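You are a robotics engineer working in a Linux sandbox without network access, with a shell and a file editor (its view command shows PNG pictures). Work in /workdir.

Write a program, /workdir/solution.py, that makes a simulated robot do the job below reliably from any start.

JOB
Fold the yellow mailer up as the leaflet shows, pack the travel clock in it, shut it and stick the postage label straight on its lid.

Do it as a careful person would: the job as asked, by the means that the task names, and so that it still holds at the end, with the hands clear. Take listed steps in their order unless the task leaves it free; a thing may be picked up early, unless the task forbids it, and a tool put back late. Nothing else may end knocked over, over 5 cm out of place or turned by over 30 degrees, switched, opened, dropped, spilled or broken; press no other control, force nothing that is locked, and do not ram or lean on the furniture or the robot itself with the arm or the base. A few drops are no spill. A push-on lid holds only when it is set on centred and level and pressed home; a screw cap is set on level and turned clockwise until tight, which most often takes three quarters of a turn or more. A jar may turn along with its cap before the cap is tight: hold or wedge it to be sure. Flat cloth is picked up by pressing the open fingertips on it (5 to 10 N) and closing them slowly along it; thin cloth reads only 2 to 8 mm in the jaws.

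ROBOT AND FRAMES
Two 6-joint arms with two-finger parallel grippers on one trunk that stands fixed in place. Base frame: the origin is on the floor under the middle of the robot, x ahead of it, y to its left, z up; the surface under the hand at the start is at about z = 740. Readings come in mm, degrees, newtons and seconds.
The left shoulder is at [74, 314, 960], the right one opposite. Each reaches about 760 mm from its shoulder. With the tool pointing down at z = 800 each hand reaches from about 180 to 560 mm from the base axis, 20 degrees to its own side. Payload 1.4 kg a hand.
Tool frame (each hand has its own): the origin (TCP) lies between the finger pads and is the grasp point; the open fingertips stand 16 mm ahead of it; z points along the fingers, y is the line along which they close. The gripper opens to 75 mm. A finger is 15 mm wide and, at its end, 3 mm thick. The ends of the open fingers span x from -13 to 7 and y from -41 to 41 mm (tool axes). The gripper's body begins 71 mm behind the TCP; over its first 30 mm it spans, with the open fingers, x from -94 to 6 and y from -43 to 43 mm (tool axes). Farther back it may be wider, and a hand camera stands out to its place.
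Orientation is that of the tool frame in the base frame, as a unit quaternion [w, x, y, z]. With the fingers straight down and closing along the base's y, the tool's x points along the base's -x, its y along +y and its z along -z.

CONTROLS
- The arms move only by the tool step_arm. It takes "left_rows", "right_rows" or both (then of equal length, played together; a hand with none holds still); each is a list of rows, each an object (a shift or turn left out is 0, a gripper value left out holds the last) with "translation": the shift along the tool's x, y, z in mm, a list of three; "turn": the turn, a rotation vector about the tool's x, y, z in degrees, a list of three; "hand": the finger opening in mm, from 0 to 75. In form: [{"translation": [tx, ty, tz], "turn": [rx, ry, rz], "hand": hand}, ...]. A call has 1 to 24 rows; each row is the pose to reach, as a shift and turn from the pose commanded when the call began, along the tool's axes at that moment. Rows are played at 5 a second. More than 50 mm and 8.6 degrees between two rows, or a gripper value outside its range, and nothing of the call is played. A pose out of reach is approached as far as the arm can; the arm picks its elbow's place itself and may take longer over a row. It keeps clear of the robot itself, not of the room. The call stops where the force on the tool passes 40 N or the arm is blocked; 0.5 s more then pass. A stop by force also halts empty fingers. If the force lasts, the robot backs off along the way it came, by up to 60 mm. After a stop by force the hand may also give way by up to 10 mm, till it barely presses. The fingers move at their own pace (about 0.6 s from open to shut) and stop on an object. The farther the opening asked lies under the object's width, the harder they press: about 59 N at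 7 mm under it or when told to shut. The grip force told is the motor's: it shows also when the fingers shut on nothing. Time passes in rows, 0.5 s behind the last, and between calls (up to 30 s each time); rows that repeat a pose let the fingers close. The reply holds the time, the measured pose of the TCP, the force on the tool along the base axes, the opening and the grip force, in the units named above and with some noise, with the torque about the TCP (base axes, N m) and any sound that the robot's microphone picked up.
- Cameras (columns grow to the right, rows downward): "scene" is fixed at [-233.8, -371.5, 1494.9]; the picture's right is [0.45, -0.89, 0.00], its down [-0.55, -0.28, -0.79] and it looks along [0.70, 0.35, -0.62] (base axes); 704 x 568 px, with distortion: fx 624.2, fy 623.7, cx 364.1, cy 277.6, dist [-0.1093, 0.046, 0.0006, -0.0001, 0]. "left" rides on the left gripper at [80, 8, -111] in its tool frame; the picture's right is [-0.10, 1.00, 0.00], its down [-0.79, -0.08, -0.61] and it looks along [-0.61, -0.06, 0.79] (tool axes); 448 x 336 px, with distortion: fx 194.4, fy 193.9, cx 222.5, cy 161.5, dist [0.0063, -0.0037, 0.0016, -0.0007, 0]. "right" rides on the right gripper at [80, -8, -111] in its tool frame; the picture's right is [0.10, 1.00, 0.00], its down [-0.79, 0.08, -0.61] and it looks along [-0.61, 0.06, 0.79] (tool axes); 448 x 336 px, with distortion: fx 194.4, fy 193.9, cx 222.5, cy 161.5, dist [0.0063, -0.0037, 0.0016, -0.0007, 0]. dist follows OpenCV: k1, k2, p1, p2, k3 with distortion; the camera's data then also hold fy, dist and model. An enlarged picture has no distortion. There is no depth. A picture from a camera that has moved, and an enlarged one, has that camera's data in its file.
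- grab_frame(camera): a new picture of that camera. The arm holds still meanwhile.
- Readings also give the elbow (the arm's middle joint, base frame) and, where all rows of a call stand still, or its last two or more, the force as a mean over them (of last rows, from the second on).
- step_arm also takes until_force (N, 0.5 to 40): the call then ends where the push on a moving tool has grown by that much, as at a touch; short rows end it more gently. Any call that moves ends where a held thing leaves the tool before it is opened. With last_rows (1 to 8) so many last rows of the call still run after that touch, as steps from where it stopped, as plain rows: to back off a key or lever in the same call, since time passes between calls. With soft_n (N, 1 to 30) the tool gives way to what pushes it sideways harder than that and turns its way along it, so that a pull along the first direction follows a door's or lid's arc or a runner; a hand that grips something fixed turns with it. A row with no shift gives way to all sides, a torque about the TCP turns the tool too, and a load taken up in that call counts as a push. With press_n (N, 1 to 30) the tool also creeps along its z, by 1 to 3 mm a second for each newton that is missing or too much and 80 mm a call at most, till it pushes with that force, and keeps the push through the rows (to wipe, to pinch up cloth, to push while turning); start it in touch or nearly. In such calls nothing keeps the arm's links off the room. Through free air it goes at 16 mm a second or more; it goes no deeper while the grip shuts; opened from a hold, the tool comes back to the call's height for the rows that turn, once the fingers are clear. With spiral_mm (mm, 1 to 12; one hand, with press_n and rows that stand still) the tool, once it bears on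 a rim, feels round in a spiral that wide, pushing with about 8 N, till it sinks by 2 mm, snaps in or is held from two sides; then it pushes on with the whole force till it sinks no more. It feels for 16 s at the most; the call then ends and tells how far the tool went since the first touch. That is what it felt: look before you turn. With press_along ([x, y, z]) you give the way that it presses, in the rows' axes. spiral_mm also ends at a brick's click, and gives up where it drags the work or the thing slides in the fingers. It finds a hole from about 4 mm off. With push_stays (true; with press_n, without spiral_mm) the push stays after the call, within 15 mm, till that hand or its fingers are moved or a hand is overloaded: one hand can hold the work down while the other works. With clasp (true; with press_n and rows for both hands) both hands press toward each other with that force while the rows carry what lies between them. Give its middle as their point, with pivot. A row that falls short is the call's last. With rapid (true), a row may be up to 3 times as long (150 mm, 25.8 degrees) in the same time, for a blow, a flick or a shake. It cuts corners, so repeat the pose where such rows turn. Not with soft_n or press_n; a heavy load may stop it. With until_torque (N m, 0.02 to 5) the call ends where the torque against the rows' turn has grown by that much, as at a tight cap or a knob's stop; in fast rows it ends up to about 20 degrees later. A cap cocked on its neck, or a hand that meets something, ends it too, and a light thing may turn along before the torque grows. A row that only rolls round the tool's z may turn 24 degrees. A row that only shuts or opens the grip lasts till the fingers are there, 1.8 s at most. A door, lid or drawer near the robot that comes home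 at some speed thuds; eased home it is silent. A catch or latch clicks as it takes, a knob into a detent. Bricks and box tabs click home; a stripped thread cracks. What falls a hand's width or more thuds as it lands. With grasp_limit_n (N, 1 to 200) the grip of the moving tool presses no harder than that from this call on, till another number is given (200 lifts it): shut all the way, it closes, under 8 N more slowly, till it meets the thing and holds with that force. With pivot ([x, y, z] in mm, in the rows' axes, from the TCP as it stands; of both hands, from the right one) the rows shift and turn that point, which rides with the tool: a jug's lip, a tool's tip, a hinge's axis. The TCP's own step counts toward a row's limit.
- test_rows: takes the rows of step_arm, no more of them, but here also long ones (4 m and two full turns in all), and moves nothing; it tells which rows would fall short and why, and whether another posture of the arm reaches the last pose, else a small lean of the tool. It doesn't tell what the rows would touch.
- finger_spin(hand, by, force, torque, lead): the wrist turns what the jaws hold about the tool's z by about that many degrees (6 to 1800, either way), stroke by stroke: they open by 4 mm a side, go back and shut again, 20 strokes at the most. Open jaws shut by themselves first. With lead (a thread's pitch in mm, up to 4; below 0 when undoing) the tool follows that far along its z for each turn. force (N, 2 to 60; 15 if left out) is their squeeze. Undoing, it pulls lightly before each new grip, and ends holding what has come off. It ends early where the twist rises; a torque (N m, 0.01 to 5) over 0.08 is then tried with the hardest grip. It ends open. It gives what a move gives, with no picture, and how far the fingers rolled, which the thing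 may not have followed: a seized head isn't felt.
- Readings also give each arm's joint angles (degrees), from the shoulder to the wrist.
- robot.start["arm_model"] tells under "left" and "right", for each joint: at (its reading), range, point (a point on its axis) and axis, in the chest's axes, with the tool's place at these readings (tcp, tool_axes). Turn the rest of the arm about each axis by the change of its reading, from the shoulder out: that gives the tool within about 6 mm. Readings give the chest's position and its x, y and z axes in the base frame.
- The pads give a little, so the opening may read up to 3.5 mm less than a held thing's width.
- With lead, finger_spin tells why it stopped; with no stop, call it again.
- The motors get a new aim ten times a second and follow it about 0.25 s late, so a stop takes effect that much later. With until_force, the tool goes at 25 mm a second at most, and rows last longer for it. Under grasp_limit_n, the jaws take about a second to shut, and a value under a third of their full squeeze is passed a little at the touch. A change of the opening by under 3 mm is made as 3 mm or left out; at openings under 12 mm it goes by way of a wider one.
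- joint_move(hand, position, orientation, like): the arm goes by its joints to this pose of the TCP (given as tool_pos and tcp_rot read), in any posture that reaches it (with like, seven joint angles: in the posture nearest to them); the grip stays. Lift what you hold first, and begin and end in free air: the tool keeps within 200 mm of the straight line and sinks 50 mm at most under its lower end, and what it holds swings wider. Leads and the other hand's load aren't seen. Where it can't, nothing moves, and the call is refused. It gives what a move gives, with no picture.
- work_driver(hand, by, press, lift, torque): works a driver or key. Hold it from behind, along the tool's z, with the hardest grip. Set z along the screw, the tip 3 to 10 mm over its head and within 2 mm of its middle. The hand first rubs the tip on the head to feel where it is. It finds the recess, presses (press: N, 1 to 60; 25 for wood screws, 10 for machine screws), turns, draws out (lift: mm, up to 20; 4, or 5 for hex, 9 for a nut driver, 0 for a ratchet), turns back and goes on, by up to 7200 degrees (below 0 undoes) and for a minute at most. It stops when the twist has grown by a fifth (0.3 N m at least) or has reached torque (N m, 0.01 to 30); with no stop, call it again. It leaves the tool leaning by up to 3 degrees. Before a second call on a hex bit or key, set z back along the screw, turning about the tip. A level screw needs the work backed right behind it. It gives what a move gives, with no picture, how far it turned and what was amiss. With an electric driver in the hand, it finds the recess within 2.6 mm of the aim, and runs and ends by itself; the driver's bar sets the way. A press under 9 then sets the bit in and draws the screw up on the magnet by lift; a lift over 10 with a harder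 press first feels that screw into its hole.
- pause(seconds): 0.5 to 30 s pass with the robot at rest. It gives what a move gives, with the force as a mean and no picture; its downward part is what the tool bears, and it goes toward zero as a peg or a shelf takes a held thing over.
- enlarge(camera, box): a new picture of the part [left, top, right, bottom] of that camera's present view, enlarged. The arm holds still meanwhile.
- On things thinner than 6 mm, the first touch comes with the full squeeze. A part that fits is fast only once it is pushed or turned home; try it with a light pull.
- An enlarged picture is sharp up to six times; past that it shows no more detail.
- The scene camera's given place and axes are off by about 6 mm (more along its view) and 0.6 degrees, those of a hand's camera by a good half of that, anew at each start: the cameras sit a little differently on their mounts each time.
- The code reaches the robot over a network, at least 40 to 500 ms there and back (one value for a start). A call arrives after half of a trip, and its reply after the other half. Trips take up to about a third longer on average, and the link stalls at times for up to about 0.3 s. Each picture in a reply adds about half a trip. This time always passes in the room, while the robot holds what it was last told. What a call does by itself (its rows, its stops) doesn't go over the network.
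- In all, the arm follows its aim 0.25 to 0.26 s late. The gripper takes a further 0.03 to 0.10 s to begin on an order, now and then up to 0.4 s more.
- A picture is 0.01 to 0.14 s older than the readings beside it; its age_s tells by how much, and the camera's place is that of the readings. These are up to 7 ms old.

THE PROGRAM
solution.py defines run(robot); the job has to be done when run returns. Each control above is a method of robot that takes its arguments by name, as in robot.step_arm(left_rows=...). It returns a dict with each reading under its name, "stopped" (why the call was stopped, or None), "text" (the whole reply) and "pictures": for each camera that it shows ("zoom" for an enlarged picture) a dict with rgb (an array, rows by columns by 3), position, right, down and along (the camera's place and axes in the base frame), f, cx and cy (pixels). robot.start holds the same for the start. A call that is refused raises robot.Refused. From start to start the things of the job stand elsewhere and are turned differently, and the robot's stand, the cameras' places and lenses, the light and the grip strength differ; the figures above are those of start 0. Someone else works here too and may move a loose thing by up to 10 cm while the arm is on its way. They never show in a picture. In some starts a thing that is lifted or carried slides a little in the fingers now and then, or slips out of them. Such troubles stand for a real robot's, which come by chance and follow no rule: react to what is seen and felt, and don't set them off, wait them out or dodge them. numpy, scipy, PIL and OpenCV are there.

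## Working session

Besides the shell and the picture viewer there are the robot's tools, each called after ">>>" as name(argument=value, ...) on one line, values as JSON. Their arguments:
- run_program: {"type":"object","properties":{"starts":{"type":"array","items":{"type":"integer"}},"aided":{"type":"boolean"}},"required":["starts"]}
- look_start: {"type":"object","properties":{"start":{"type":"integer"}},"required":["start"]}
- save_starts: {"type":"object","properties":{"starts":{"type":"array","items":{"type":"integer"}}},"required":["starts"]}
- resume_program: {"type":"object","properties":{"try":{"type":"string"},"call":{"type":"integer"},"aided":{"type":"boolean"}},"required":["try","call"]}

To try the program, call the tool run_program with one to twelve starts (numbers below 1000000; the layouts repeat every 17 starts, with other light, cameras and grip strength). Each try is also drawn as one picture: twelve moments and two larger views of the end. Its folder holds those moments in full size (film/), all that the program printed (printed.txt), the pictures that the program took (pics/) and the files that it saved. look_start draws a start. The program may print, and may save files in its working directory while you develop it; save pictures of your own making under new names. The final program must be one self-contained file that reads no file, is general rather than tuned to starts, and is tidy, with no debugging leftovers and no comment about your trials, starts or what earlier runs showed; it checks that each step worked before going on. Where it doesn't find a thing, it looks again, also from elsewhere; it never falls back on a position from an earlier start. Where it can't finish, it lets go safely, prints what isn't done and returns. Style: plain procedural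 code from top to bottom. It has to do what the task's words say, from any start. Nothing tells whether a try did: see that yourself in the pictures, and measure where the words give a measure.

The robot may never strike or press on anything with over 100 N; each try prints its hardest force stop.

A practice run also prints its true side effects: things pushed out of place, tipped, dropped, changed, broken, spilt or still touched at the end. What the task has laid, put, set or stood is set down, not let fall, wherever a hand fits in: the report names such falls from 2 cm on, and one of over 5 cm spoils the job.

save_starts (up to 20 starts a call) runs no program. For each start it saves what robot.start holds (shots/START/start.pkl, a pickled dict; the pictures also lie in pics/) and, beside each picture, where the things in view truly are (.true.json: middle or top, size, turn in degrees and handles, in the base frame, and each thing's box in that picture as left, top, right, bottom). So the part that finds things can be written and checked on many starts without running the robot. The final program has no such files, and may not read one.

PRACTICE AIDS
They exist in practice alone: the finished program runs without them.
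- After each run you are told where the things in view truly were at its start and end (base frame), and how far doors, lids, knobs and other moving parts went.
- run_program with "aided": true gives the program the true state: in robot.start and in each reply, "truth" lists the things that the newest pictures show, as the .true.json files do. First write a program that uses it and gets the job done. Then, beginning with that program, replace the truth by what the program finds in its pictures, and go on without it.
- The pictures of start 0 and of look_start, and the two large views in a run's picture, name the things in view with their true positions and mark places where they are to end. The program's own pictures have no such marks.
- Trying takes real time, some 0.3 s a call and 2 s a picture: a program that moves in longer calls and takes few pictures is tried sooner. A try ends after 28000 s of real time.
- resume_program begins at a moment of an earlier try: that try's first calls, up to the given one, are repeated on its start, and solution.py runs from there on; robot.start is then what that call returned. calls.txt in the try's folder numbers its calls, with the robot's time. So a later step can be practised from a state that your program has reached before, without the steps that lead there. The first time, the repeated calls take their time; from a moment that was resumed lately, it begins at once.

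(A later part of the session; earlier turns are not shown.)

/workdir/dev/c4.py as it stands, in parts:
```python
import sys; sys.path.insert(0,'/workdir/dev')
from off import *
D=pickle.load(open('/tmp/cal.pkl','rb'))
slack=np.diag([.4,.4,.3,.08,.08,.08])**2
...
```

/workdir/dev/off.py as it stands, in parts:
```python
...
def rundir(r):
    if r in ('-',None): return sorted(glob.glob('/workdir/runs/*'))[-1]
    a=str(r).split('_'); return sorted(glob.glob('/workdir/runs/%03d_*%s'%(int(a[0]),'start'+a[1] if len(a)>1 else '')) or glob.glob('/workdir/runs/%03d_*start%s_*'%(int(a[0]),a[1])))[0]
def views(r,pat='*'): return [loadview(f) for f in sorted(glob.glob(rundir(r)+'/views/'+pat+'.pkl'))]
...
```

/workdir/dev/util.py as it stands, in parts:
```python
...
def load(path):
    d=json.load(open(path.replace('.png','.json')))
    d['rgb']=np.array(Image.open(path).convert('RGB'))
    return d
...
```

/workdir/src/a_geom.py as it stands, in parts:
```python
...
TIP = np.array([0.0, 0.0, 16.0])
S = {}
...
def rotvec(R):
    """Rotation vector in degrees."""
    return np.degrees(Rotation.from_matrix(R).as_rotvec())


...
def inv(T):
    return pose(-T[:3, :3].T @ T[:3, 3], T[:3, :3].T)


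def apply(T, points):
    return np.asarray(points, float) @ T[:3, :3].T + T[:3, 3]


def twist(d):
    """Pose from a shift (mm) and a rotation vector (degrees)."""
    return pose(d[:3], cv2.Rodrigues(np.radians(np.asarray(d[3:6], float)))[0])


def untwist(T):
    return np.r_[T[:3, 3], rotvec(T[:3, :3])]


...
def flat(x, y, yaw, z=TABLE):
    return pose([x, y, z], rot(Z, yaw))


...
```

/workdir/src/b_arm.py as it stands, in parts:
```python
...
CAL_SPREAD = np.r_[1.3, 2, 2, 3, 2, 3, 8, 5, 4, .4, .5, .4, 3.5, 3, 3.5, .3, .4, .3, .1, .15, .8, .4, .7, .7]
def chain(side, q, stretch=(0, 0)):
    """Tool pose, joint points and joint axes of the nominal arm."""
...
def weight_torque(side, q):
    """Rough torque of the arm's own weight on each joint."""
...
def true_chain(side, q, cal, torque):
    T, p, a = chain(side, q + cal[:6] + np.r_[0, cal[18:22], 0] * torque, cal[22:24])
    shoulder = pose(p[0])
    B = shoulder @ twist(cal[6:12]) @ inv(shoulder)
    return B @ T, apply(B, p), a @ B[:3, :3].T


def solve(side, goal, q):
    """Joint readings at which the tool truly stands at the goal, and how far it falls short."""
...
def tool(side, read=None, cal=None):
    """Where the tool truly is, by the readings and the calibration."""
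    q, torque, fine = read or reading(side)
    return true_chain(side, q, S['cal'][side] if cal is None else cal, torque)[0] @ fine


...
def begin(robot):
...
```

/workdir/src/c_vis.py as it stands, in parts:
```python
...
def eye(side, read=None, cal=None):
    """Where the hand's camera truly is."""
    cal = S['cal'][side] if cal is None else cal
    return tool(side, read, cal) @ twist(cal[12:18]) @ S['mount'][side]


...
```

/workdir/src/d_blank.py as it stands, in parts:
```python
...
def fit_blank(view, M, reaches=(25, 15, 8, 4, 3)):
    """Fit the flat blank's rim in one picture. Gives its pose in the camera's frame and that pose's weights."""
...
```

```bash
cd /workdir && ./nt | sed 's/R(.*o[0-9.]* //; s/ o[0-9.]* / /; s/^#[0-9]* t[0-9]* / /' | awk '/VARIANT/{print;n=0;next} {n++; if(n>1&&n<5||NR<7)printf "%s ",$0}' | cut -c1-700
```

```text
runs/071_start9 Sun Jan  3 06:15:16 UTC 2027  L(-124 153 7) e(-1 -4 -1) f(0 0 0)  M 369 53 742 y-90 t0 |    L(-109 155 4) e(9 -2 4) f(5 1 -4)  |    L(-114 141 1) e(4 -16 1) f(7 4 -5)  M 369 54 742 y-90 t0 | lw=7   L(-111 155 2) e(4 -2 1) f(6 1 0)  | lw=1  VARIANT 0 1 0 rest 1.3
 L(-110 157 4) e(8 0 4) f(5 0 -4)  |    L(-113 145 1) e(5 -12 1) f(6 3 -4)  | lw=9   L(-108 151 1) e(8 -6 0) f(6 2 -1)  M 369 54 742 y-91 t0 | lw=12  VARIANT 0.44 1 0 rest 0.7
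 L(-109 158 4) e(9 1 4) f(5 0 -4)  |    L(-90 156 4) e(27 -1 4) f(2 0 0)  M 370 54 742 y-91 t0 |    L(-84 151 12) e(32 -6 11) f(2 2 -1)  |   VARIANT 0.7 1 0 rest 0.0
 L(-109 157 4) e(9 0 4) f(5 0 -3)  |    L(-113 143 1) e(5 -14 1) f(7 3 -4)  | lw=7   L(-111 157 1) e(5 0 0) f(5 0 1)  | lw=2  VARIANT 0 8 0 rest 1.4
 L(-109 156 4) e(9 -1 4) f(5 0 -4)  |    L(-113 143 1) e(5 -14 1) f(6 3 -4)  | lw=9   L(-107 148 1) e(8 -9 0) f(6 4 -3)  | lw=12  VARIANT 0.44 8 0 rest 0.6
 L(-110 157 3) e(8 0 3) f(5 1 -3)  |    L(-87 158 4) e(30 1 4) f(1 0 1)  |    L(-84 154 10) e(32 -3 9) f(0 -1 1)  |   VARIANT 0.44 5 6 rest 0.0
 L(-110 157 2) e(8 0 2) f(5 1 -3)  |    L(-87 159 4) e(31 2 4) f(1 -1 1)  |    L(-82 153 11) e(34 -4 10) f(0 0 0)  |   VARIANT 0.7 5 6 rest 0.0
 L(-111 157 2) e(7 0 2) f(5 1 -3)  |    L(-111 160 0) e(7 3 0) f(5 0 -2)  |    L(-111 165 7) e(5 8 6) f(4 -2 1)  | lw=8  VARIANT 0.44 5 6 rest 0.0
 L(-111 159 4) e(7 2 4) f(5 0 -3)  |    L(-111 157 3) e(7 0 3) f(5 0 -1)  |    L(-83 153 10) e(33 -4 9) f(0 0 0)  |   VARIANT 0.44 5 6 rest 0.0
```

```bash
cd /workdir && cat > dev/c2.py <<'E'
import sys; sys.path.insert(0,'/workdir/dev')
from off import *
D={}
for r in sys.argv[1:]:
    cps=[pickle.load(open(f,'rb')) for f in glob.glob(rundir(r)+'/cp_*.pkl')]; cps.sort(key=lambda c:c[1])
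    begin(types.SimpleNamespace(start=cps[0][2])); M=None
    for v in views(r):
        if v.get('dist') is None or v['name']=='scene' or any(v['angles'].values()): continue
        state=([c for c in cps if c[1]>=v['n']] or cps[-1:])[0][0]
        side=v['name']; T,gap,q=v['tools'][side]
        if 'read' not in v and v['n']>cps[0][1]: continue
        fine=v['read'][2] if 'read' in v else inv(chain(side,q)[0])@T
        P=eye(side,(q,weight_torque(side,q),fine),state['cal'][side])
        b=fit_blank({**v,'pose':P},state['M'],(12,8,4,3))
        m=v['truth'].get('yellow mailer')
        if b and m:
            d=D.setdefault((r.split('_')[1],side),dict(st=cps[0][2],s=[]))
            if all(np.abs(q-o[0]).max()>3 for o in d['s']): d['s'].append((q,weight_torque(side,q),fine,b[0],b[1],(*m['centre'][:2],m['yaw'])))
pickle.dump(D,open('/tmp/cal.pkl','wb'))
print({k:len(d['s']) for k,d in D.items()})
E
python3 dev/c2.py 69_0 69_9 70_0 70_9
cat > /tmp/c6.py <<'E'
import sys; sys.path.insert(0,'/workdir/dev')
from off import *
D=pickle.load(open('/tmp/cal.pkl','rb'))
slack=np.diag([.4,.4,.3,.08,.08,.08])**2
def model(side,q,tq,c):
    return true_chain(side,q+c[24:30]*(q-[30,40,90,45,90,0])/100+c[30:36]*np.tanh(tq/.1),c[:24],tq)[0]
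for k,d in D.items():
    side=k[1]; begin(types.SimpleNamespace(start=d['st'])); Ms=sorted({s[5] for s in d['s']})
    for name,sp in (('std',np.r_[CAL_SPREAD,[.01]*12]),('wide',np.r_[[10]*6,20,20,20,CAL_SPREAD[9:],[.01]*12]),('gain',np.r_[CAL_SPREAD,[3]*6,[.01]*6]),('play',np.r_[CAL_SPREAD,[.01]*6,[1]*6])):
        sp=np.r_[sp,[.3]*3*len(Ms)]
        def raw(c): return [untwist(inv(model(side,q,tq,c)@fine@twist(c[12:18])@S['mount'][side]@C)@flat(*np.add(m,c[36:].reshape(-1,3)[Ms.index(m)]))) for q,tq,fine,C,cov,m in d['s']]
        W=[np.linalg.cholesky(np.linalg.inv(s[4]+slack)).T for s in d['s']]
        f=least_squares(lambda x:np.r_[x,np.concatenate([w@e for w,e in zip(W,raw(x*sp))])],np.zeros(len(sp)))
        print(k,name,round(f.cost),len(W)*6,(f.x*sp)[:36][sp[:36]>.02].round(1))
        if k==('9','left') and name=='wide':
            for s,e in zip(d['s'],raw(f.x*sp)): print('   ',s[0].round(),e.round(1))
E
python3 /tmp/c6.py
```

```text
{('0', 'left'): 24, ('0', 'right'): 23, ('9', 'left'): 27, ('9', 'right'): 25}
('0', 'left') std 105 144 [ 0.1 -0.4  0.4 -2.2  0.6  2.2 -7.8  1.7  1.9 -0.2 -0.9 -0.   1.1 -1.1 -0.9 -0.  -0.7 -0.   0.1 -0.   0.6  0.5 -0.1  1. ]
('0', 'left') wide 104 144 [ 0.1 -0.4  0.4 -2.2  0.6  2.3 -7.9  1.8  2.  -0.2 -0.9 -0.   1.1 -1.1 -0.8 -0.  -0.7 -0.   0.1 -0.   0.6  0.5 -0.1  1. ]
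('0', 'left') gain 91 144 [ 0.1  0.6 -1.2 -1.9  0.6  2.2 -8.9  2.4  2.4 -0.2 -0.9 -0.   0.9 -1.2 -0.8 -0.  -0.7 -0.   0.   0.2  0.1  0.  -0.9  0.8 -0.6  1.3  0.6 -0.6 -0.5 -0. ]
('0', 'left') play 93 144 [ 0.2 -0.2  0.3 -2.3  0.5  2.3 -7.7  2.2  1.7 -0.2 -1.  -0.   1.1 -1.1 -0.6 -0.  -0.7 -0.   0.1 -0.   0.5  0.2  0.3  0.8 -0.  -0.1  0.1  0.1  0.2  0. ]
('0', 'right') std 453 138 [ -0.6  -1.2   1.   -3.2  -2.5   2.9 -10.2  -4.2   0.9  -0.2  -0.8  -0.1   0.6  -0.2   0.6  -0.2   0.2   0.    0.1  -0.1   0.5   0.5   0.5  -0.4]
('0', 'right') wide 449 138 [ -0.7  -1.2   1.   -3.2  -2.5   3.  -10.3  -4.2   1.   -0.2  -0.8  -0.    0.6  -0.2   0.7  -0.2   0.2   0.    0.1  -0.1   0.5   0.5   0.5  -0.4]
('0', 'right') gain 424 138 [ -0.5   1.1  -0.8  -2.9  -2.6   2.9 -11.5  -5.7   1.7  -0.2  -0.8  -0.    0.6  -0.2   0.6  -0.1   0.2   0.   -0.1   0.3  -0.3  -0.1   0.7   1.   -0.7   2.2  -0.3  -1.3  -0.8  -0.1]
('0', 'right') play 449 138 [ -0.6  -0.8   0.8  -3.2  -2.5   2.9 -10.   -4.1   0.6  -0.1  -0.8  -0.1   0.5  -0.2   0.7  -0.2   0.2   0.    0.1  -0.1   0.5   0.1   0.6  -0.6   0.   -0.2   0.2   0.1   0.1  -0.1]
('9', 'left') std 1464 162 [ -0.5  -0.2  -3.7   9.   -0.    0.2  15.9   3.5 -12.4   0.7  -0.2   0.   -1.4  -0.4   4.2   0.1   0.3   0.    0.1  -0.1   1.   -0.5  -2.2  -2.5]
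('9', 'left') wide 1451 162 [ -0.5  -0.2  -3.7   9.   -0.    0.2  16.1   3.6 -13.1   0.6  -0.2   0.   -1.4  -0.4   4.    0.1   0.3   0.    0.1  -0.1   1.   -0.5  -2.2  -2.6]
    [ 20.   6. 104.  75.  92. -20.] [ 1.5  2.4 -1.3 -0.2 -0.2 -0.5]
    [39. 69. 23. 80. 90. 19.] [ 0.1 -2.   0.6 -0.3  0.   0.8]
    [ 41.  77.  23.  80.  90. -49.] [ 0.1 -4.4 -0.9 -0.4 -0.1  0.9]
    [  36.   45.   78.   41.   70. -101.] [ 1.6  4.7  1.1  0.3  0.1 -0.5]
    [24. 46. 92. 20. 50. 12.] [ 1.4 -0.4  0.2  0.4  0.4 -0.6]
    [ 50.  29. 112.   9. 106.   5.] [-3.4  2.2  0.6  0.3 -0.2 -0.5]
    [44. 52. 67. 46. 89. 60.] [ 2.   4.2  1.5  0.2  0.6 -0.7]
    [ 41.  71.  25.  71.  74. -47.] [ 1.3 -3.6  0.2 -0.8  0.4  0.3]
    [ 40.  68.  37.  80.  93. -20.] [ 1.8 -2.3 -0.4 -0.3  0.5  0.2]
    [39. 71. 18. 80. 90. 19.] [ 0.2 -1.3  0.2 -0.  -0.2  0.8]
    [ 40.  74.  26.  79.  89. -50.] [ 0.1 -4.9 -1.2 -0.7  0.   0.6]
    [ 27.   9. 114.  30.  82. -16.] [-1.3  3.8 -2.   0.2  0.1 -0.3]
    [ 29.  10. 128.   8.  93.  32.] [-2.  -1.  -1.1  0.  -0.  -0.4]
    [30. 51. 59. 70. 90.  5.] [ 0.3  3.4  1.3 -0.   0.   0. ]
    [ 27.  28. 104.  32.  60. -58.] [ 0.6  0.6 -1.3  0.1  0.1 -0.6]
    [ 20.   3. 106.  69.  91. -21.] [ 1.   1.1  0.3 -0.8 -0.1 -0. ]
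    [ 25.   2. 133.  12.  80. -18.] [-2.6  1.1 -2.9  0.2  0.   0.2]
    [ 27.   7. 145. -12.  91.  31.] [-1.5 -4.1  0.4  0.3 -0.1  0.3]
    [29. 40. 87. 45. 89.  4.] [ 0.4  3.8  0.9  0.3  0.2 -0.2]
    [ 25.  23. 122.  12.  59. -61.] [ 1.5 -0.7 -0.5  0.1  0.1  0.1]
    [ 22.  38.  96.  48.  49. -64.] [ 2.1  2.1 -0.   0.2  0.4 -0.1]
    [ 19.  39.  92.  29.  56. -67.] [2.9 2.8 0.8 0.3 0.1 0.1]
    [ 14.  28. 110.  12.  74.  16.] [ 2.  -0.3 -0.5  0.3 -0.1 -0. ]
    [ 12.  22. 118.  26.  81.  12.] [ 2.1 -3.3  0.3 -0.3 -0.  -0. ]
    [ 18.   6. 145.  -4.  70. -55.] [-0.3 -2.4 -0.5  0.1 -0.3  0.2]
    [ 12.  19. 120.  21.  41. -72.] [ 3.3 -1.2 -1.  -0.2  0.1  0.6]
    [ 38.   9. 149. -31.  83. -60.] [-3.3 -0.3  1.7  0.5 -0.7  0. ]
('9', 'left') gain 1011 162 [-0.1  6.2 -4.7  6.3 -0.1  0.5 18.   6.1  4.7  0.7 -0.3  0.  -1.2 -0.6  6.4  0.   0.1  0.  -0.3  0.2  2.5 -0.2 -5.7 -0.5 -0.9  7.1  2.6  4.4 -0.3 -0.2]
('9', 'left') play 1462 162 [ -0.5  -0.1  -2.9   8.9  -0.    0.2  15.9   3.5 -12.4   0.7  -0.2   0.   -1.4  -0.4   4.3   0.1   0.3   0.    0.1  -0.1   1.   -0.5  -2.2  -2.5   0.   -0.   -0.7   0.1  -0.   -0.1]
('9', 'right') std 154 150 [ 0.1 -0.9  0.7 -2.3  0.5  1.7 -6.4 -1.5  3.1  0.4 -0.5  0.  -6.6  4.7  6.5 -0.4 -0.2 -0.   0.1 -0.   0.6  0.5 -0.3  1.1]
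('9', 'right') wide 153 150 [ 0.1 -0.9  0.7 -2.3  0.5  1.7 -6.5 -1.6  3.3  0.3 -0.5  0.  -6.6  4.7  6.6 -0.4 -0.2 -0.   0.1 -0.   0.6  0.5 -0.3  1.2]
('9', 'right') gain 144 150 [ 0.1 -0.5 -0.2 -2.1  0.4  1.7 -7.8 -2.7  3.8  0.3 -0.5  0.  -6.8  4.8  6.2 -0.4 -0.2 -0.   0.1  0.1  0.5 -0.3 -0.4  1.2 -0.8  0.1  0.5  0.2 -0.9 -0.1]
('9', 'right') play 152 150 [ 0.1 -0.7  0.6 -2.3  0.5  1.7 -6.4 -1.6  3.1  0.4 -0.5  0.  -6.6  4.7  6.6 -0.4 -0.2 -0.   0.1 -0.   0.6  0.3 -0.1  1.   0.  -0.2  0.2  0.1  0.1 -0.1]
```

```bash
cd /workdir && cat > /tmp/c7.py <<'E'
import sys; sys.path.insert(0,'/workdir/dev')
from off import *
D=pickle.load(open('/tmp/cal.pkl','rb'))
slack=np.diag([.4,.4,.3,.08,.08,.08])**2
L={}
for k,d in D.items():
    side=k[1]; begin(types.SimpleNamespace(start=d['st'])); Ms=sorted({s[5] for s in d['s']})
    sp=np.r_[CAL_SPREAD,[.3]*3*len(Ms)]
    W=[np.linalg.cholesky(np.linalg.inv(s[4]+slack)).T for s in d['s']]
    def res(c,dq=0): return np.array([w@untwist(inv(true_chain(side,q+dq,c[:24],tq)[0]@fine@twist(c[12:18])@S['mount'][side]@C)@flat(*np.add(m,c[24:].reshape(-1,3)[Ms.index(m)]))) for w,(q,tq,fine,C,cov,m) in zip(W,d['s'])])
    f=least_squares(lambda x:np.r_[x,res(x*sp).ravel()],np.zeros(len(sp))); c=f.x*sp
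    A=f.jac[len(sp):]; y=A@f.x-f.fun[len(sp):]
    Jq=np.array([(res(c,.01*e)-res(c))/.01 for e in np.eye(6)]); Q=np.array([s[0] for s in d['s']]); TQ=np.array([s[1] for s in d['s']])
    m=S['model'][side]; G=[]; r0=res(c)
    for key,h in (('axis',np.radians(.5)),('point',2)):
        for j in range(6):
            for e in np.eye(3):
                m[key][j]+=.01*h*e; G.append(((res(c)-r0)/.01).ravel()); m[key][j]-=.01*h*e
    L[k]=A,y,Jq,Q,TQ,np.array(G).T
pickle.dump(L,open('/tmp/L.pkl','wb'))
E
python3 /tmp/c7.py; cat > /tmp/c8.py <<'E'
import pickle,numpy as np
np.set_printoptions(suppress=True,precision=1,linewidth=200)
L=pickle.load(open('/tmp/L.pkl','rb'))
def ev(A,y):
    K=A@A.T+np.eye(len(y)); return round(.5*y@np.linalg.solve(K,y)),round(.5*np.linalg.slogdet(K)[1])
for k,(A,y,Jq,Q,TQ,G) in L.items():
    H=lambda n,js,a=1:np.array([(Jq[j]*a*f(np.radians(n*Q[:,j]))[:,None]).ravel() for j in js for f in (np.sin,np.cos)]).T
    print(k,ev(A,y),'geo',ev(np.c_[A,G],y),[(n,ev(np.c_[A,H(n,range(6))],y)) for n in (1,2,3,4,6)])
    print('   ',[(j,ev(np.c_[A,H(2,[j],3)],y)[0]) for j in range(6)],[ev(np.c_[A,5*G[:,3*j:3*j+3]],y)[0] for j in range(12)])
E
python3 /tmp/c8.py
```

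```text
('0', 'left') (106, 68) geo (78, 93) [(1, (80, 88)), (2, (80, 98)), (3, (81, 104)), (4, (82, 108)), (6, (87, 113))]
    [(0, 101), (1, 101), (2, 98), (3, 89), (4, 103), (5, 105)] [104, 102, 99, 96, 103, 103, 100, 103, 104, 100, 97, 92]
('0', 'right') (453, 68) geo (362, 94) [(1, (420, 88)), (2, (421, 99)), (3, (415, 105)), (4, (415, 109)), (6, (419, 113))]
    [(0, 446), (1, 448), (2, 452), (3, 446), (4, 449), (5, 446)] [452, 386, 399, 403, 448, 451, 451, 451, 452, 451, 452, 447]
('9', 'left') (1466, 72) geo (844, 98) [(1, (848, 94)), (2, (841, 105)), (3, (867, 111)), (4, (884, 115)), (6, (966, 119))]
    [(0, 1422), (1, 1164), (2, 942), (3, 1357), (4, 1461), (5, 1405)] [1456, 1328, 1230, 1240, 1446, 1457, 1395, 1413, 1446, 1327, 1307, 1466]
('9', 'right') (155, 69) geo (131, 94) [(1, (136, 89)), (2, (136, 100)), (3, (133, 106)), (4, (125, 110)), (6, (126, 114))]
    [(0, 149), (1, 152), (2, 153), (3, 146), (4, 153), (5, 154)] [154, 147, 148, 149, 148, 149, 152, 154, 152, 153, 153, 150]
```

```bash
cd /workdir && cat > /tmp/c8.py <<'E'
import pickle,numpy as np
np.set_printoptions(suppress=True,precision=1,linewidth=200)
L=pickle.load(open('/tmp/L.pkl','rb')); D=pickle.load(open('/tmp/cal.pkl','rb'))
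for k in (('9','left'),('0','right')):
    A,y,Jq,Q,TQ,G=L[k]
    H=lambda n,js,a=1:np.array([(Jq[j]*a*f(np.radians(n*Q[:,j]))[:,None]).ravel() for j in js for f in (np.sin,np.cos)]).T
    B=np.c_[A,H(1,range(6),3),H(2,range(6))]; al=np.linalg.solve(B@B.T+np.eye(len(y)),y); x=B.T@al
    print(k,x[24:-24],3*x[-24:-12],x[-12:])
    for q,r,s in zip(Q,al.reshape(-1,6),D[k]['s']):
        if (r**2).sum()>25: print(q.round(),r,s[5],np.sqrt(np.diag(s[4])).round(2))
E
python3 /tmp/c8.py
```

```text
('9', 'left') [-1.5  0.3 -0.5 -0.1  0.6 -0.5  1.5 -0.9  0. ] [-2.7  2.  -0.2 -2.3  1.6 -0.7  2.9  1.4 -0.7 -3.6 -1.6  3.5] [-0.2 -1.5 -0.1  1.  -0.3  0.9 -0.9 -0.2  1.8  0.8  0.9 -0.9]
[39. 69. 23. 80. 90. 19.] [-2.1  2.9 -0.5  0.3  4.6 -6.2] (428.0, -49.0, -89.0) [0.2 0.1 0.1 0.1 0.1 0.1]
[ 41.  77.  23.  80.  90. -49.] [-3.   6.3 -0.4 -1.5  3.5 -6.8] (428.0, -49.0, -89.0) [0.1 0.1 0.2 0.1 0.1 0.1]
[  36.   45.   78.   41.   70. -101.] [ 1.7 -6.7  1.3  1.6 -3.6  1.1] (428.0, -49.0, -89.0) [0.1 0.1 0.2 0.1 0.1 0.1]
[24. 46. 92. 20. 50. 12.] [-0.3  3.  -1.   1.8 -4.9  5.1] (428.0, -49.0, -89.0) [0.2 0.1 0.2 0.1 0.1 0.1]
[ 50.  29. 112.   9. 106.   5.] [ 6.1 -3.3 -1.5  1.1 -3.1  7.3] (428.0, -49.0, -89.0) [0.1 0.1 0.1 0.1 0.1 0.1]
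[44. 52. 67. 46. 89. 60.] [-0.8 -6.1 -2.3  1.2 -6.6 -1.1] (428.0, -49.0, -89.0) [0.2 0.1 0.1 0.1 0.1 0. ]
[ 41.  71.  25.  71.  74. -47.] [-3.1  6.  -0.9  3.7 -0.1 -0.1] (428.0, -49.0, -89.0) [0.5 1.  0.7 0.3 0.2 0.3]
[ 40.  68.  37.  80.  93. -20.] [-6.4  4.1  0.6  0.7 -1.3 -1.4] (428.0, -49.0, -89.0) [0.1 0.2 0.5 0.1 0.2 0.1]
[39. 71. 18. 80. 90. 19.] [-2.5  0.9 -0.1 -3.4  6.9 -5.4] (428.0, -49.0, -89.0) [0.2 0.1 0.1 0.1 0.1 0.1]
[ 40.  74.  26.  79.  89. -50.] [-2.4  8.3  1.8  2.8  2.4 -4.1] (428.0, -49.0, -89.0) [0.1 0.1 0.2 0.1 0.1 0.1]
[ 27.   9. 114.  30.  82. -16.] [ 7.1 -6.   1.8 -2.6 -0.8  2.2] (428.0, -49.0, -89.0) [0.2 0.2 0.3 0.1 0.1 0.1]
[ 27.  28. 104.  32.  60. -58.] [ 0.1 -0.2  3.3  0.5 -0.1  7.5] (428.0, -49.0, -89.0) [0.2 0.1 0.2 0.1 0.1 0.1]
[ 25.   2. 133.  12.  80. -18.] [ 5.7 -0.9  1.1 -4.   0.6 -1.7] (369.0, 53.0, -90.0) [0.3 0.7 0.6 0.1 0.1 0.1]
[29. 40. 87. 45. 89.  4.] [ 1.5 -0.7 -1.1  0.6 -4.7  3.4] (369.0, 53.0, -90.0) [0.3 0.1 0.2 0.1 0.1 0.1]
[ 25.  23. 122.  12.  59. -61.] [-5.2 -1.1 -0.9 -1.1 -0.4  1.4] (369.0, 53.0, -90.0) [0.4 0.2 0.2 0.1 0.1 0.1]
[ 12.  22. 118.  26.  81.  12.] [-3.   4.2 -0.9  2.6  1.7 -2. ] (369.0, 53.0, -90.0) [0.1 0.4 0.5 0.1 0.1 0.1]
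[ 12.  19. 120.  21.  41. -72.] [ 0.  -4.5 -0.1  2.6 -0.8 -3. ] (369.0, 53.0, -90.0) [1.1 0.7 0.4 0.2 0.1 0.3]
[ 38.   9. 149. -31.  83. -60.] [ 4.7 -2.2  0.5 -2.7 -0.2  0.4] (369.0, 53.0, -90.0) [0.5 0.7 0.7 0.2 0.2 0.3]
('0', 'right') [ 0.2 -1.3 -1.9 -0.1  1.4  1. ] [ 0.9 -1.8  4.3 -4.1  1.1 -0.3  0.5  2.  -1.4 -2.4  0.5  0.6] [ 0.4  1.3 -0.7  2.7  0.3  0.3 -0.3 -0.6  1.5  0.1 -0.4 -0.1]
[52. 55. 49. 76. 90. 32.] [-4.4  0.7 -1.8  1.5 -0.1  5. ] (297.0, 98.0, -72.0) [0.2 0.1 0.1 0.1 0.1 0. ]
[44. 69. 25. 86. 90. 20.] [17.5  3.3  1.   6.4  3.7 -8.8] (297.0, 98.0, -72.0) [0.3 0.1 0.3 0.1 0.1 0.1]
[ 37.  19. 131.   3.  81. -41.] [-4.  -2.7  0.6  0.1  1.8  2.7] (341.0, 50.0, -88.0) [0.1 0.1 0.1 0.  0.  0. ]
```

```bash
cd /workdir && cat > /tmp/c9.py <<'E'
import sys; sys.path.insert(0,'/workdir/dev')
from off import *
D=pickle.load(open('/tmp/cal.pkl','rb'))
slack=np.diag([.4,.4,.3,.08,.08,.08])**2
for k in (('9','left'),('0','right')):
    d=D[k]; side=k[1]; begin(types.SimpleNamespace(start=d['st'])); Ms=sorted({s[5] for s in d['s']})
    sp=np.r_[CAL_SPREAD,[.3]*3*len(Ms)]
    W=[np.linalg.cholesky(np.linalg.inv(s[4]+slack)).T*(s[0][2]>55) for s in d['s']]
    def res(c): return np.array([w@untwist(inv(eye(side,(q,tq,fine),c[:24])@C)@flat(*np.add(m,c[24:].reshape(-1,3)[Ms.index(m)]))) for w,(q,tq,fine,C,cov,m) in zip(W,d['s'])])
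    f=least_squares(lambda x:np.r_[x,res(x*sp).ravel()],np.zeros(len(sp))); c=f.x*sp; print(k,f.cost,c[:24].round(1))
    for q,tq,fine,C,cov,m in sorted(d['s'],key=lambda s:s[0][2])[:11]:
        T=flat(*np.add(m,c[24:].reshape(-1,3)[Ms.index(m)]))@inv(C)@inv(twist(c[12:18])@S['mount'][side]); N=tool(side,(q,tq,fine),c[:24])
        print(q.round(),untwist(fine).round(1),(apply(T,TIP)-apply(N,TIP)).round(1),rotvec(T[:3,:3]@N[:3,:3].T).round(1))
E
python3 /tmp/c9.py
```

```text
('9', 'left') 187.9987330443409 [-0.1 -0.3  0.1  6.4  0.1  0.4 24.3  1.9 -2.5  0.  -1.1  0.  -0.7  0.7  6.6 -0.   0.1  0.   0.1 -0.   0.7  0.5 -0.4  1.1]
[39. 71. 18. 80. 90. 19.] [ 0.2 -0.4 -0.4  0.1  0.  -0. ] [-12.9   7.   -4.1] [-0.4  0.3  1.2]
[ 41.  77.  23.  80.  90. -49.] [-0.4 -0.  -0.6  0.  -0.   0. ] [-16.4   6.1  -4.6] [-0.1  0.7  1.4]
[39. 69. 23. 80. 90. 19.] [ 0.1  0.1  0.2 -0.   0.1 -0. ] [-12.4   5.9  -3.3] [-0.2  0.6  1.3]
[ 41.  71.  25.  71.  74. -47.] [ 0.2  0.1 -0.2 -0.  -0.  -0.1] [-13.5   4.9  -3.2] [0.2 1.2 0.7]
[ 40.  74.  26.  79.  89. -50.] [-0.4 -0.2 -0.3 -0.1  0.  -0.1] [-16.    5.6  -4.7] [-0.   1.   1.2]
[ 40.  68.  37.  80.  93. -20.] [-0.5 -0.1 -0.3 -0.1 -0.1  0.1] [-11.2   0.8  -2.5] [0.4 0.5 0.8]
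[30. 51. 59. 70. 90.  5.] [ 0.  -0.3 -0.4 -0.1 -0.   0.1] [-2.9  1.6 -0.5] [-0.1  0.2  0.6]
[44. 52. 67. 46. 89. 60.] [-0.1 -0.4 -0.6  0.1 -0.1  0.1] [ 0.2 -1.1  0.2] [ 0.3  0.  -0.2]
[  36.   45.   78.   41.   70. -101.] [-0.1 -0.2 -0.1 -0.  -0.   0.1] [0.  0.4 0.2] [ 0.1 -0.1 -0. ]
[29. 40. 87. 45. 89.  4.] [ 0.1  0.2 -0.   0.  -0.  -0.1] [ 1.4 -0.9  0.5] [ 0.1 -0.2 -0.1]
[24. 46. 92. 20. 50. 12.] [-0.1  0.2 -0.4 -0.  -0.  -0.1] [-0.1 -0.3 -0.1] [ 0.1 -0.1 -0.3]
('0', 'right') 98.03488734122848 [ -0.7  -0.4   0.2  -3.   -2.5   2.8 -12.7  -5.5   2.4  -0.2  -0.8  -0.1   0.3  -0.6   0.8  -0.3   0.2   0.    0.1  -0.    0.5   0.3  -0.3   0.2]
[44. 69. 25. 86. 90. 20.] [-0.2 -0.3 -0.4  0.  -0.   0.1] [-0.2 11.  -3. ] [-0.1  0.6  1.1]
[52. 55. 49. 76. 90. 32.] [-0.1 -0.4  0.1  0.1 -0.1 -0. ] [ 0.8 -0.2  0.8] [-0.2  0.2 -0.3]
[53. 59. 51. 70. 90. -9.] [-0.  -0.1 -0.4  0.   0.  -0. ] [-0.6 -0.4 -1.3] [-0.  -0.1 -0.1]
[40. 58. 56. 68. 92. 12.] [ 0.1  0.1 -0.2 -0.  -0.1  0. ] [0.1 0.3 0.1] [-0.  -0.2 -0. ]
[ 54.  55.  59.  64.  90. -17.] [0.2 0.5 0.2 0.  0.  0.1] [ 0.6 -0.5 -0.1] [ 0.  -0.  -0.2]
[ 31.  49.  76.  38.  62. -57.] [ 0.2 -0.   0.3 -0.1  0.1 -0. ] [-0.8  0.3  0.6] [ 0.1 -0.1 -0.1]
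[ 35.  47.  80.  53.  51. -50.] [ 0.1  0.   0.4 -0.1  0.  -0. ] [-0.5  0.1 -0.2] [-0.1 -0.   0. ]
[ 44.  34.  95.  26.  66. -40.] [-0.4 -0.3 -0.3  0.1 -0.1 -0. ] [-0.2  0.1 -0.6] [0.  0.  0.1]
[ 32.  13.  96.  80.  93. -11.] [ 0.2  0.1 -0.1 -0.  -0.1 -0. ] [0.6 0.5 0.9] [0.1 0.2 0.1]
[28. 37. 96. 22. 82. 25.] [ 0.6  0.2  0.1 -0.1  0.1 -0. ] [-0.7  0.3  0.6] [-0.1  0.   0. ]
[ 30.  12.  97.  76.  91. -10.] [ 0.2  0.3 -0.1 -0.1 -0.  -0.1] [1.  0.4 1.4] [-0.2  0.3 -0.1]
```

```bash
cd /workdir && ./nt 69 8 | awk '/== pack_clock/{p=1} p' | head -90 | cut -c1-190
```

```text
== pack_clock 273 
#274 t573 L(-115 -42 127) e(-2 2 0) f(0 0 0) o75.1 R(113 -44 127) e(-1 -1 0) f(0 0 0) o75.1  |  
  fit 0.95/335 d(0.9 -1.6 0.0) F=89/ B=88/ L=5/ lo=92/89 lt=90/92 li=90/87 lfe=90/89 lbe=90/89 lw=-5/-3 ro=95/90 rt=90/78 ri=90/101 rfe=90/89 rbe=90/89 rw=2/-0
  fit 0.94/339 d(-0.1 -0.0 -0.0) F=90/ B=88/ L=5/ lo=92/89 lt=90/92 li=90/87 lfe=90/89 lbe=90/89 lw=-5/-3 ro=95/90 rt=90/78 ri=90/101 rfe=90/89 rbe=90/89 rw=3/-0
== inspect 276 
#277 t576 L(-101 51 102) e(-2 -1 -1) f(0 0 0) o36.0 R(52 43 164) e(0 -3 -1) f(1 0 0) o36.0  |  
#278 t577 L(-100 51 103) e(-2 -1 0) f(0 0 0) o2.0 R(52 44 164) e(0 -3 -1) f(1 0 0) o2.0  M 377 52 742 y-91 t0 | lw=-5 
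#279 t582 L(-74 29 102) e(-2 1 0) f(0 -1 1) o2.0 R(52 47 164) e(0 0 -1) f(1 -1 0) o2.0  M 380 51 742 y-92 t0 | lw=100 rt=78 
#280 t584  |  
#281 t586 L(-92 33 101) e(-2 1 -1) f(0 -1 1) o2.0  M 380 50 742 y-92 t0 | lw=55 
#282 t588 L(-91 33 101) e(-2 1 -1) f(0 -1 1) o26.1  |  
#283 t588 L(-114 -1 101) e(0 0 0) f(0 1 -1) o26.1  |  
#284 t594 L(-56 39 104) e(2 0 2) f(3 0 -1) o25.2 R(51 45 164) e(-1 -1 -1) f(-2 0 -3) o2.0  M 380 51 741 y-91 t0 | lw=141 
#285 t610  |  
#286 t611 L(-129 27 99) e(1 0 -2) f(-1 0 1) o60.3 R(52 45 163) e(0 -1 -2) f(1 0 -3) o2.0  M 380 51 742 y-91 t0 | lw=84 
#287 t614 R(95 47 193) e(0 2 2) f(-1 0 0) o29.9  M 380 52 741 y-91 t0 |  
== fold_wing left 287 
#288 t616 L(-114 -41 128) e(-1 3 2) f(0 0 -1) o75.1 R(112 -43 128) e(-1 0 1) f(0 0 0) o75.1  |  
  fit 0.94/345 d(0.5 3.8 0.2) F=90/ B=89/ L=5/ lo=92/89 lt=90/92 li=90/87 lfe=90/89 lbe=90/89 lw=83/84 ro=95/90 rt=90/78 ri=90/101 rfe=90/89 rbe=90/89 rw=3/-0
  fit 0.93/355 d(-0.1 0.0 -0.0) F=90/ B=90/ L=5/ lo=92/89 lt=90/92 li=91/87 lfe=90/89 lbe=90/89 lw=80/84 ro=95/90 rt=90/78 ri=91/101 rfe=90/89 rbe=90/89 rw=3/-0
== inspect 290 
#291 t620 L(-52 43 163) e(0 -1 -1) f(0 0 0) o36.0 R(99 48 104) e(0 1 1) f(0 0 0) o36.0  |  
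#292 t621 L(-53 43 163) e(-1 0 -2) f(0 0 0) o2.0 R(98 47 104) e(-1 0 0) f(0 0 0) o2.0  M 382 51 742 y-90 t0 | rw=4 
#293 t626 R(74 27 103) e(1 1 2) f(0 0 0) o2.0  M 383 51 742 y-91 t0 | L=5 rw=100 
#294 t628  |  
#295 t630 R(91 31 103) e(2 2 1) f(0 0 0) o2.0  | rw=54 
#296 t631 R(92 31 102) e(2 1 0) f(0 0 0) o26.1  |  
#297 t632 R(114 -4 100) e(0 -1 0) f(-1 1 -1) o26.1  |  
#298 t638 L(-52 43 162) e(0 0 -3) f(2 0 -2) o2.0 R(54 36 105) e(-4 -1 3) f(-2 0 0) o25.2  M 382 51 741 y-91 t0 | rw=143 
#299 t653  |  
#300 t655 L(-53 43 162) e(-1 0 -3) f(0 0 -2) o2.0 R(130 24 101) e(0 -1 0) f(0 0 0) o60.3  M 383 51 742 y-91 t0 | rw=85 
#301 t658 L(-95 42 193) e(0 1 2) f(1 0 -1) o29.9  M 383 51 741 y-91 t0 |  
== fold_wing right 301 
#302 t660 L(-116 -44 128) e(-2 0 1) f(1 1 -2) o75.1 R(112 -42 126) e(-1 1 -1) f(1 -1 1) o75.1  |  
  fit 0.94/341 d(0.8 2.4 0.3) F=90/ B=91/ L=4/ lo=91/89 lt=91/92 li=91/87 lfe=90/89 lbe=90/ lw=81/84 ro=94/90 rt=90/78 ri=91/101 rfe=90/89 rbe=90/89 rw=83/85
  fit 0.95/371 d(-0.1 -0.0 -0.0) F=90/ B=91/ L=3/ lo=91/89 lt=91/92 li=91/87 lfe=90/89 lbe=90/ lw=80/84 ro=95/90 rt=90/78 ri=91/101 rfe=90/89 rbe=90/89 rw=81/85
== inspect 304 
#305 t662 L(-164 -19 135) e(1 1 0) f(0 0 0) o75.1 R(166 -18 135) e(1 2 0) f(0 0 0) o75.1  |  
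#306 t665 L(-77 22 101) e(2 2 0) f(0 -3 2) o36.0  |  
#307 t666 L(-78 22 101) e(1 3 -1) f(0 -3 3) o2.0  M 383 46 742 y-92 t0 |  
#308 t668 R(81 21 230) e(1 1 0) f(0 0 0) o75.1  |  
#309 t669 R(33 42 167) e(-2 0 1) f(0 0 0) o40.0  |  
#310 t671 R(33 42 166) e(-2 0 0) f(0 0 0) o2.0  M 384 45 742 y-91 t0 |  
#311 t674 L(-77 26 104) e(1 6 3) f(0 -4 2) o2.0 R(38 31 164) e(3 6 11) f(0 -2 0) o10.1  M 388 46 744 y-91 t2 | T=50 
#312 t679  M 388 47 744 y-91 t2 |  
#313 t681 L(-78 23 101) e(0 4 0) f(-1 -4 3) o2.0 R(37 35 164) e(2 3 1) f(0 -1 0) o2.0  M 386 45 742 y-90 t0 | T=36 
#314 t684 R(61 4 195) e(-1 0 0) f(0 0 0) o30.2  | T=27 
#315 t685 R(35 -6 216) e(0 -1 1) f(0 0 0) o30.2  |  
#316 t687 R(21 47 186) e(-1 0 8) f(-1 0 -2) o40.0  |  
#317 t688 L(-78 23 100) e(0 3 -1) f(-1 -4 1) o2.0 R(20 37 178) e(-2 -3 5) f(0 0 -3) o40.0  M 386 45 741 y-90 t0 | T=40 
#318 t689 L(-78 23 100) e(0 4 -1) f(-1 -4 1) o2.0 R(20 32 173) e(-2 -1 13) f(-1 0 -7) o40.0  M 386 45 742 y-90 t0 | T=49 
#319 t690 L(-77 22 100) e(2 2 -1) f(-1 -5 1) o2.0 R(20 32 172) e(-2 0 23) f(-3 1 -11) o40.3  |  
#320 t692 L(-76 21 100) e(3 2 -2) f(-1 -6 0) o2.0 R(20 32 171) e(-2 -1 31) f(-4 3 -13) o37.7  M 386 44 742 y-90 t0 |  
#321 t693 L(-79 22 100) e(0 3 -2) f(-1 -5 1) o2.0 R(20 29 168) e(-2 -3 37) f(-5 2 -15) o27.0  M 390 43 742 y-87 t0 | T=53 lw=81 
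== fork_tuck right 321 
#322 t695 L(-81 -19 132) e(0 2 1) f(0 -1 1) o30.2 R(21 24 149) e(-1 -8 18) f(-3 2 -10) o26.1  M 411 43 741 y-93 t0 | L=16 T=68 lw=79 
#323 t698 L(-165 -19 134) e(0 1 -1) f(0 0 1) o30.2  |  
#324 t700 R(19 -4 123) e(-3 -2 10) f(-2 2 -8) o26.7  M 418 44 741 y-93 t0 | L=38 T=65 lw=81 
#325 t701 R(18 -5 117) e(-4 7 14) f(-2 1 -11) o27.0  | T=76 
#326 t702 R(44 -42 63) e(22 -22 -27) f(0 1 -4) o26.7  M 417 26 742 y-89 t0 | L=73 T=44 li=84 lw=88 rw=88 
#327 t703 R(41 -40 53) e(19 -14 -24) f(-1 1 -1) o26.7  M 420 28 741 y-89 t0 | L=77 
#328 t704 R(37 -39 46) e(15 -10 -20) f(-1 0 -1) o26.7  M 422 30 742 y-90 t0 | L=80 
#329 t705 R(36 -39 38) e(14 -9 -19) f(-1 1 -1) o26.7  M 422 30 741 y-90 t0 | L=83 
#330 t709 R(33 -55 36) e(11 -11 -12) f(0 0 -1) o39.7  M 426 31 741 y-89 t0 |  
#331 t712 R(26 -48 44) e(4 -3 -5) f(0 0 1) o39.7  M 446 40 741 y-87 t0 | L=49 T=39 
#332 t713 R(21 -45 121) e(-1 0 2) f(0 0 0) o39.7  |  
== shut_lid 332 
#333 t715 L(-114 -43 128) e(0 0 2) f(0 0 -1) o74.8 R(113 -45 126) e(0 -1 -1) f(1 0 0) o74.8  |  
  fit 0.14/303 d(12.4 -38.0 3.4) F=90/90 B=91/ L=90/ T=90/39 lo=91/89 lt=91/95 li=91/84 lfe=90/89 lbe=90/ lw=90/87 ro=94/90 rt=90/78 ri=91/101 rfe=90/89 rbe=90/ rw=90/87
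  fit 0.11/310 d(-4.9 -0.1 0.7) F=90/90 B=92/ L=96/ T=90/39 lo=91/89 lt=91/95 li=91/84 lfe=90/89 lbe=90/ lw=90/87 ro=94/90 rt=90/78 ri=91/101 rfe=90/89 rbe=90/ rw=90/87
  fit 0.82/333 d(0.0 -2.4 -2.1) F=91/90 B=72/ L=71/ T=89/39 lo=92/89 lt=91/95 li=91/84 lfe=90/89 lbe=90/ lw=90/87 ro=94/90 rt=90/78 ri=91/101 rfe=90/89 rbe=90/ rw=90/87
  fit 0.87/365 d(-0.0 0.6 -0.1) F=91/90 B=72/ L=70/ T=89/39 lo=92/89 lt=91/95 li=91/84 lfe=90/89 lbe=90/ lw=90/87 ro=94/90 rt=90/78 ri=91/101 rfe=90/89 rbe=90/ rw=90/87
== inspect 335 
#336 t721 L(-165 -19 135) e(0 1 0) f(0 0 0) o74.8 R(46 -55 86) e(1 -4 1) f(0 0 -1) o30.2  M 476 74 741 y-89 t0 | L=53 
#337 t723 R(45 -53 35) e(0 -2 0) f(0 0 0) o0.0  M 489 86 741 y-89 t0 |  
#338 t726 R(25 -130 33) e(-1 -1 -2) f(1 0 1) o0.0  | L=50 
#339 t729 R(50 -131 77) e(1 -1 -2) f(0 0 1) o29.9  |  
== slide_box 339 
#340 t731 L(-113 -42 129) e(0 1 2) f(1 1 -2) o74.8 R(114 -44 126) e(0 0 -1) f(0 0 1) o74.8  |  
  fit 0.10/346 d(-8.6 5.1 1.4) F=91/90 B=72/ L=69/50 T=89/39 lo=92/89 lt=91/95 li=91/84 lfe=90/89 lbe=90/ lw=90/87 ro=94/90 rt=90/78 ri=91/ rfe=90/89 rbe=90/ rw=90/87
  fit 0.10/339 d(-0.5 -0.1 0.2) F=91/90 B=72/ L=69/50 T=89/39 lo=92/89 lt=91/95 li=91/84 lfe=90/89 lbe=90/ lw=90/87 ro=95/90 rt=90/78 ri=91/ rfe=90/89 rbe=90/ rw=90/87
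  fit 0.90/396 d(-1.5 -13.6 7.2) F=91/90 B=73/ L=69/50 T=88/39 lo=92/89 lt=91/95 li=91/84 lfe=90/89 lbe=90/ lw=90/87 ro=95/90 rt=90/78 ri=91/ rfe=90/89 rbe=90/ rw=90/87
  fit 0.90/385 d(0.2 0.4 -0.1) F=91/90 B=73/ L=68/50 T=88/39 lo=92/89 lt=91/95 li=91/84 lfe=90/89 lbe=90/ lw=90/87 ro=95/90 rt=91/78 ri=91/ rfe=90/89 rbe=90/ rw=90/87
== inspect 342 
#343 t735 L(-165 -20 134) e(0 0 -1) f(0 0 0) o74.8 R(165 -19 134) e(0 1 -1) f(0 -1 1) o74.8  |  
#344 t739 L(-75 -20 67) e(4 -26 7) f(1 35 -13) o35.7  M 491 84 741 y-89 t0 | L=41 lw=85 rw=85 !lshort=-29 !ltable=-79 stops so far: 1, the hardest at 40 N stopped in row 16 (left hand): the 
STOPPED stopped in row 16 (left hand): the force on the tool passed its limit at 40 N (the readings are from after the stop); the commanded pose is now the measured one 
#345 t740 L(-74 -20 67) e(1 1 0) f(0 -1 0) o2.0  M 504 78 745 y-83 t2 | L=45 !ltable=-7 stops so far: 1, the hardest at 40 N
#346 t742 R(87 9 229) e(7 -11 -1) f(3 -5 1) o74.8  |  !rshort=-13 stops so far: 1, the hardest at 40 N
#347 t744 R(30 -23 134) e(-5 4 14) f(0 1 -2) o39.7  M 505 79 745 y-82 t2 | T=58 !hands=7 stops so far: 1, the hardest at 40 N
```

```bash
cd /workdir && ./nt 64 | sed -n 3,24p | cut -c1-170; ./nt 65 | sed -n 3,22p | cut -c1-170; grep -A16 '^def bend_tuck' runs/064_start8/solution.py; tail -22 runs/064_start8/solution.py
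```

```text
#275 t524 L(-167 -20 136) e(-2 0 1) f(1 1 -1) o74.5 R(163 -18 135) e(-2 2 0) f(1 0 0) o75.1  M 368 56 741 y-90 t0 | F=89 B=90 L=6 lo=89 lt=90 li=89 lw=82 ro=90 rt=76 ri=1
#276 t527 L(-82 17 99) e(-2 -1 -2) f(1 1 -1) o35.7  |  
#277 t528 L(-81 19 100) e(-1 1 -1) f(0 0 1) o2.0  M 368 52 742 y-90 t0 |  
#278 t530 R(79 21 231) e(-1 1 1) f(0 0 0) o75.1  |  
#279 t531 R(31 36 167) e(-4 -2 1) f(0 0 0) o40.0  |  
#280 t532 R(31 38 168) e(-4 0 1) f(0 0 0) o2.0  M 369 51 742 y-90 t0 |  
#281 t535 R(33 24 154) e(-2 1 2) f(1 -1 0) o2.0  M 370 51 742 y-89 t0 | T=72 
#282 t541  |  
#283 t543 R(34 30 164) e(-1 2 2) f(1 -1 1) o2.0  M 371 52 742 y-89 t0 | T=36 
#284 t544 R(34 30 165) e(-1 2 3) f(0 0 0) o29.9  M 370 52 742 y-89 t0 |  
#285 t545 R(58 -1 194) e(-3 0 1) f(1 -1 0) o29.9  |  
== back_out right 285 
== bend_tuck right 285 
#286 t546 R(24 -10 216) e(-1 0 1) f(0 0 0) o29.9  |  
#287 t548 R(13 44 186) e(-2 1 8) f(-1 0 -2) o40.0  M 371 52 742 y-89 t0 |  
#288 t549 L(-81 19 98) e(0 1 -2) f(0 -2 0) o2.0 R(13 33 172) e(-2 -3 0) f(0 -1 -1) o40.0  M 371 51 741 y-89 t0 | T=48 
#289 t550 L(-81 19 98) e(0 1 -2) f(0 -3 1) o2.0 R(14 27 158) e(-1 -3 0) f(0 -1 -3) o40.0  | T=69 
#290 t551 L(-81 19 98) e(0 1 -2) f(-1 -4 1) o2.0 R(14 26 149) e(-1 -3 2) f(-1 1 -5) o40.3  M 371 51 742 y-89 t0 | T=82 
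#291 t553 L(-80 19 98) e(1 0 -2) f(0 -4 0) o2.0 R(16 30 137) e(1 -1 -1) f(-1 2 -4) o37.4  | T=101 
#292 t554 L(-80 19 98) e(0 0 -2) f(0 -2 0) o2.0 R(14 33 132) e(-1 3 3) f(-1 0 -5) o24.1  | T=122 
== fork_tuck right 292 
#293 t556 L(-87 11 87) e(-6 -8 -13) f(0 -2 2) o30.2 R(17 27 127) e(2 -3 -2) f(0 0 -4) o25.8  M 372 48 741 y-89 t0 | L=11 T=125 
#293 t558 L(-87 -24 126) e(-1 -1 -2) f(1 1 0) o30.2 R(17 26 126) e(2 -4 -4) f(0 0 -3) o28.4  M 374 47 741 y-89 t0 | F=90 B=90 L=12 T=124 lo=89 lt=90 li=89 lw=80 ro=90 rt=
== back_out left 293 
#294 t560 L(-147 -25 148) e(-2 -2 -1) f(2 1 0) o75.1 R(17 27 124) e(2 -3 -5) f(0 0 -3) o25.8  M 372 47 741 y-89 t0 | T=130 
#295 t562 R(18 0 111) e(3 0 -2) f(0 0 -3) o25.8  M 370 47 741 y-89 t0 | B=92 L=30 
#296 t564 R(18 -8 104) e(3 3 1) f(-1 0 -8) o25.8  M 368 47 741 y-89 t0 | L=35 T=131 
#297 t565 R(17 -9 100) e(2 10 8) f(-2 0 -9) o26.1  | L=37 T=136 lt=95 li=85 lw=82 
#298 t566 R(16 -6 98) e(1 19 20) f(-3 -1 -8) o26.1  M 368 47 742 y-89 t0 | T=143 
#299 t567 R(17 -27 64) e(2 1 -3) f(1 -2 -2) o26.1  M 368 48 741 y-89 t0 | L=70 T=132 lw=88 rw=88 
#300 t568 R(17 -29 55) e(2 0 -3) f(1 -1 -2) o26.1  M 368 47 741 y-89 t0 | L=77 
#301 t569 R(17 -31 55) e(2 1 -1) f(0 -2 -2) o26.1  M 367 48 741 y-89 t0 | L=78 T=130 
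#303 t570 R(16 -34 53) e(1 2 1) f(-1 -1 -4) o29.3  M 365 49 741 y-89 t0 | L=79 T=122 
#304 t572 R(15 -38 53) e(0 2 3) f(-1 0 -5) o36.8  M 365 49 741 y-90 t0 | T=99 
#306 t573 R(16 -42 49) e(1 1 0) f(0 0 -4) o40.0  M 364 49 741 y-90 t0 | L=87 T=93 
#307 t575 R(16 -42 48) e(1 2 -3) f(0 -1 -3) o39.7  M 364 48 741 y-90 t0 | L=91 T=88 
#308 t576 R(16 -43 48) e(1 1 -3) f(0 0 -7) o39.7  |  
#309 t577 R(17 -45 46) e(2 -1 -5) f(0 0 -13) o39.7  |  
#311 t578 R(15 -43 49) e(0 1 -2) f(0 0 -4) o40.0  |  
#312 t580 R(14 -42 50) e(-1 2 -1) f(0 0 1) o39.7  M 364 49 741 y-90 t0 |  
#313 t580 R(13 -42 64) e(-2 2 3) f(-1 0 -1) o39.7  |  
#314 t581 R(14 -42 134) e(-1 2 3) f(0 0 -1) o39.7  |  
def bend_tuck(side):
    """Take the tuck flap from above and bend it forward."""
    def stance(a):
        return on_lid(at(side, np.add(on_tuck(a, 18), 35 * X), 90, 32, -a))
    go(side, [raised(stance(0), 50), stance(0)], 40)
    grip(side, 0)
    go(side, [stance(a) for a in np.linspace(0, 72, 7)[1:]])
    wait(5)
    go(side, [stance(54), stance(36)])
    back_out(side)
    S['angles']['tuck'] = 35


def forked(side, lid, tuck, r, gap, push):
    """The open fingers over the lid's edge, the near one on the tuck flap."""
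    tilt = lid + np.interp(lid, [5, 75], [8, -48])
    return on_lid(at(side, np.add(on_tuck(tuck, r, 2), 15 * X), 90, 32, tilt, pad(side, -gap)), lid), -push * Z, gap



def dry(**a):
    if 'DRY' in globals():
        S['angles'].update({n: a[SHORT[TRUE[n]]] for n in TRUE if SHORT[TRUE[n]] in a})
def run(robot):
    dev_begin(robot,('063_start8','274'))
    DEV['strict']=1; DEV['step']=2
    DEV['point']={'right':pad('right',0),'left':pad('left',0)}
    S['angles'].update({'left wing':82})
    move(parked('left'),parked('right'))
    hold_wing('left')
    go('right',at('right',(80,20,230),90,40))
    bend_tuck('right')
    go('right',at('right',(25,-10,215),90,35,-10))
    fork_tuck('right')
    back_out('left')
    go('left',[parked('left'),watch('left',(60,0,70),75,45)],75)
    look('left')
    shut_lid('right')
    look('left')
```

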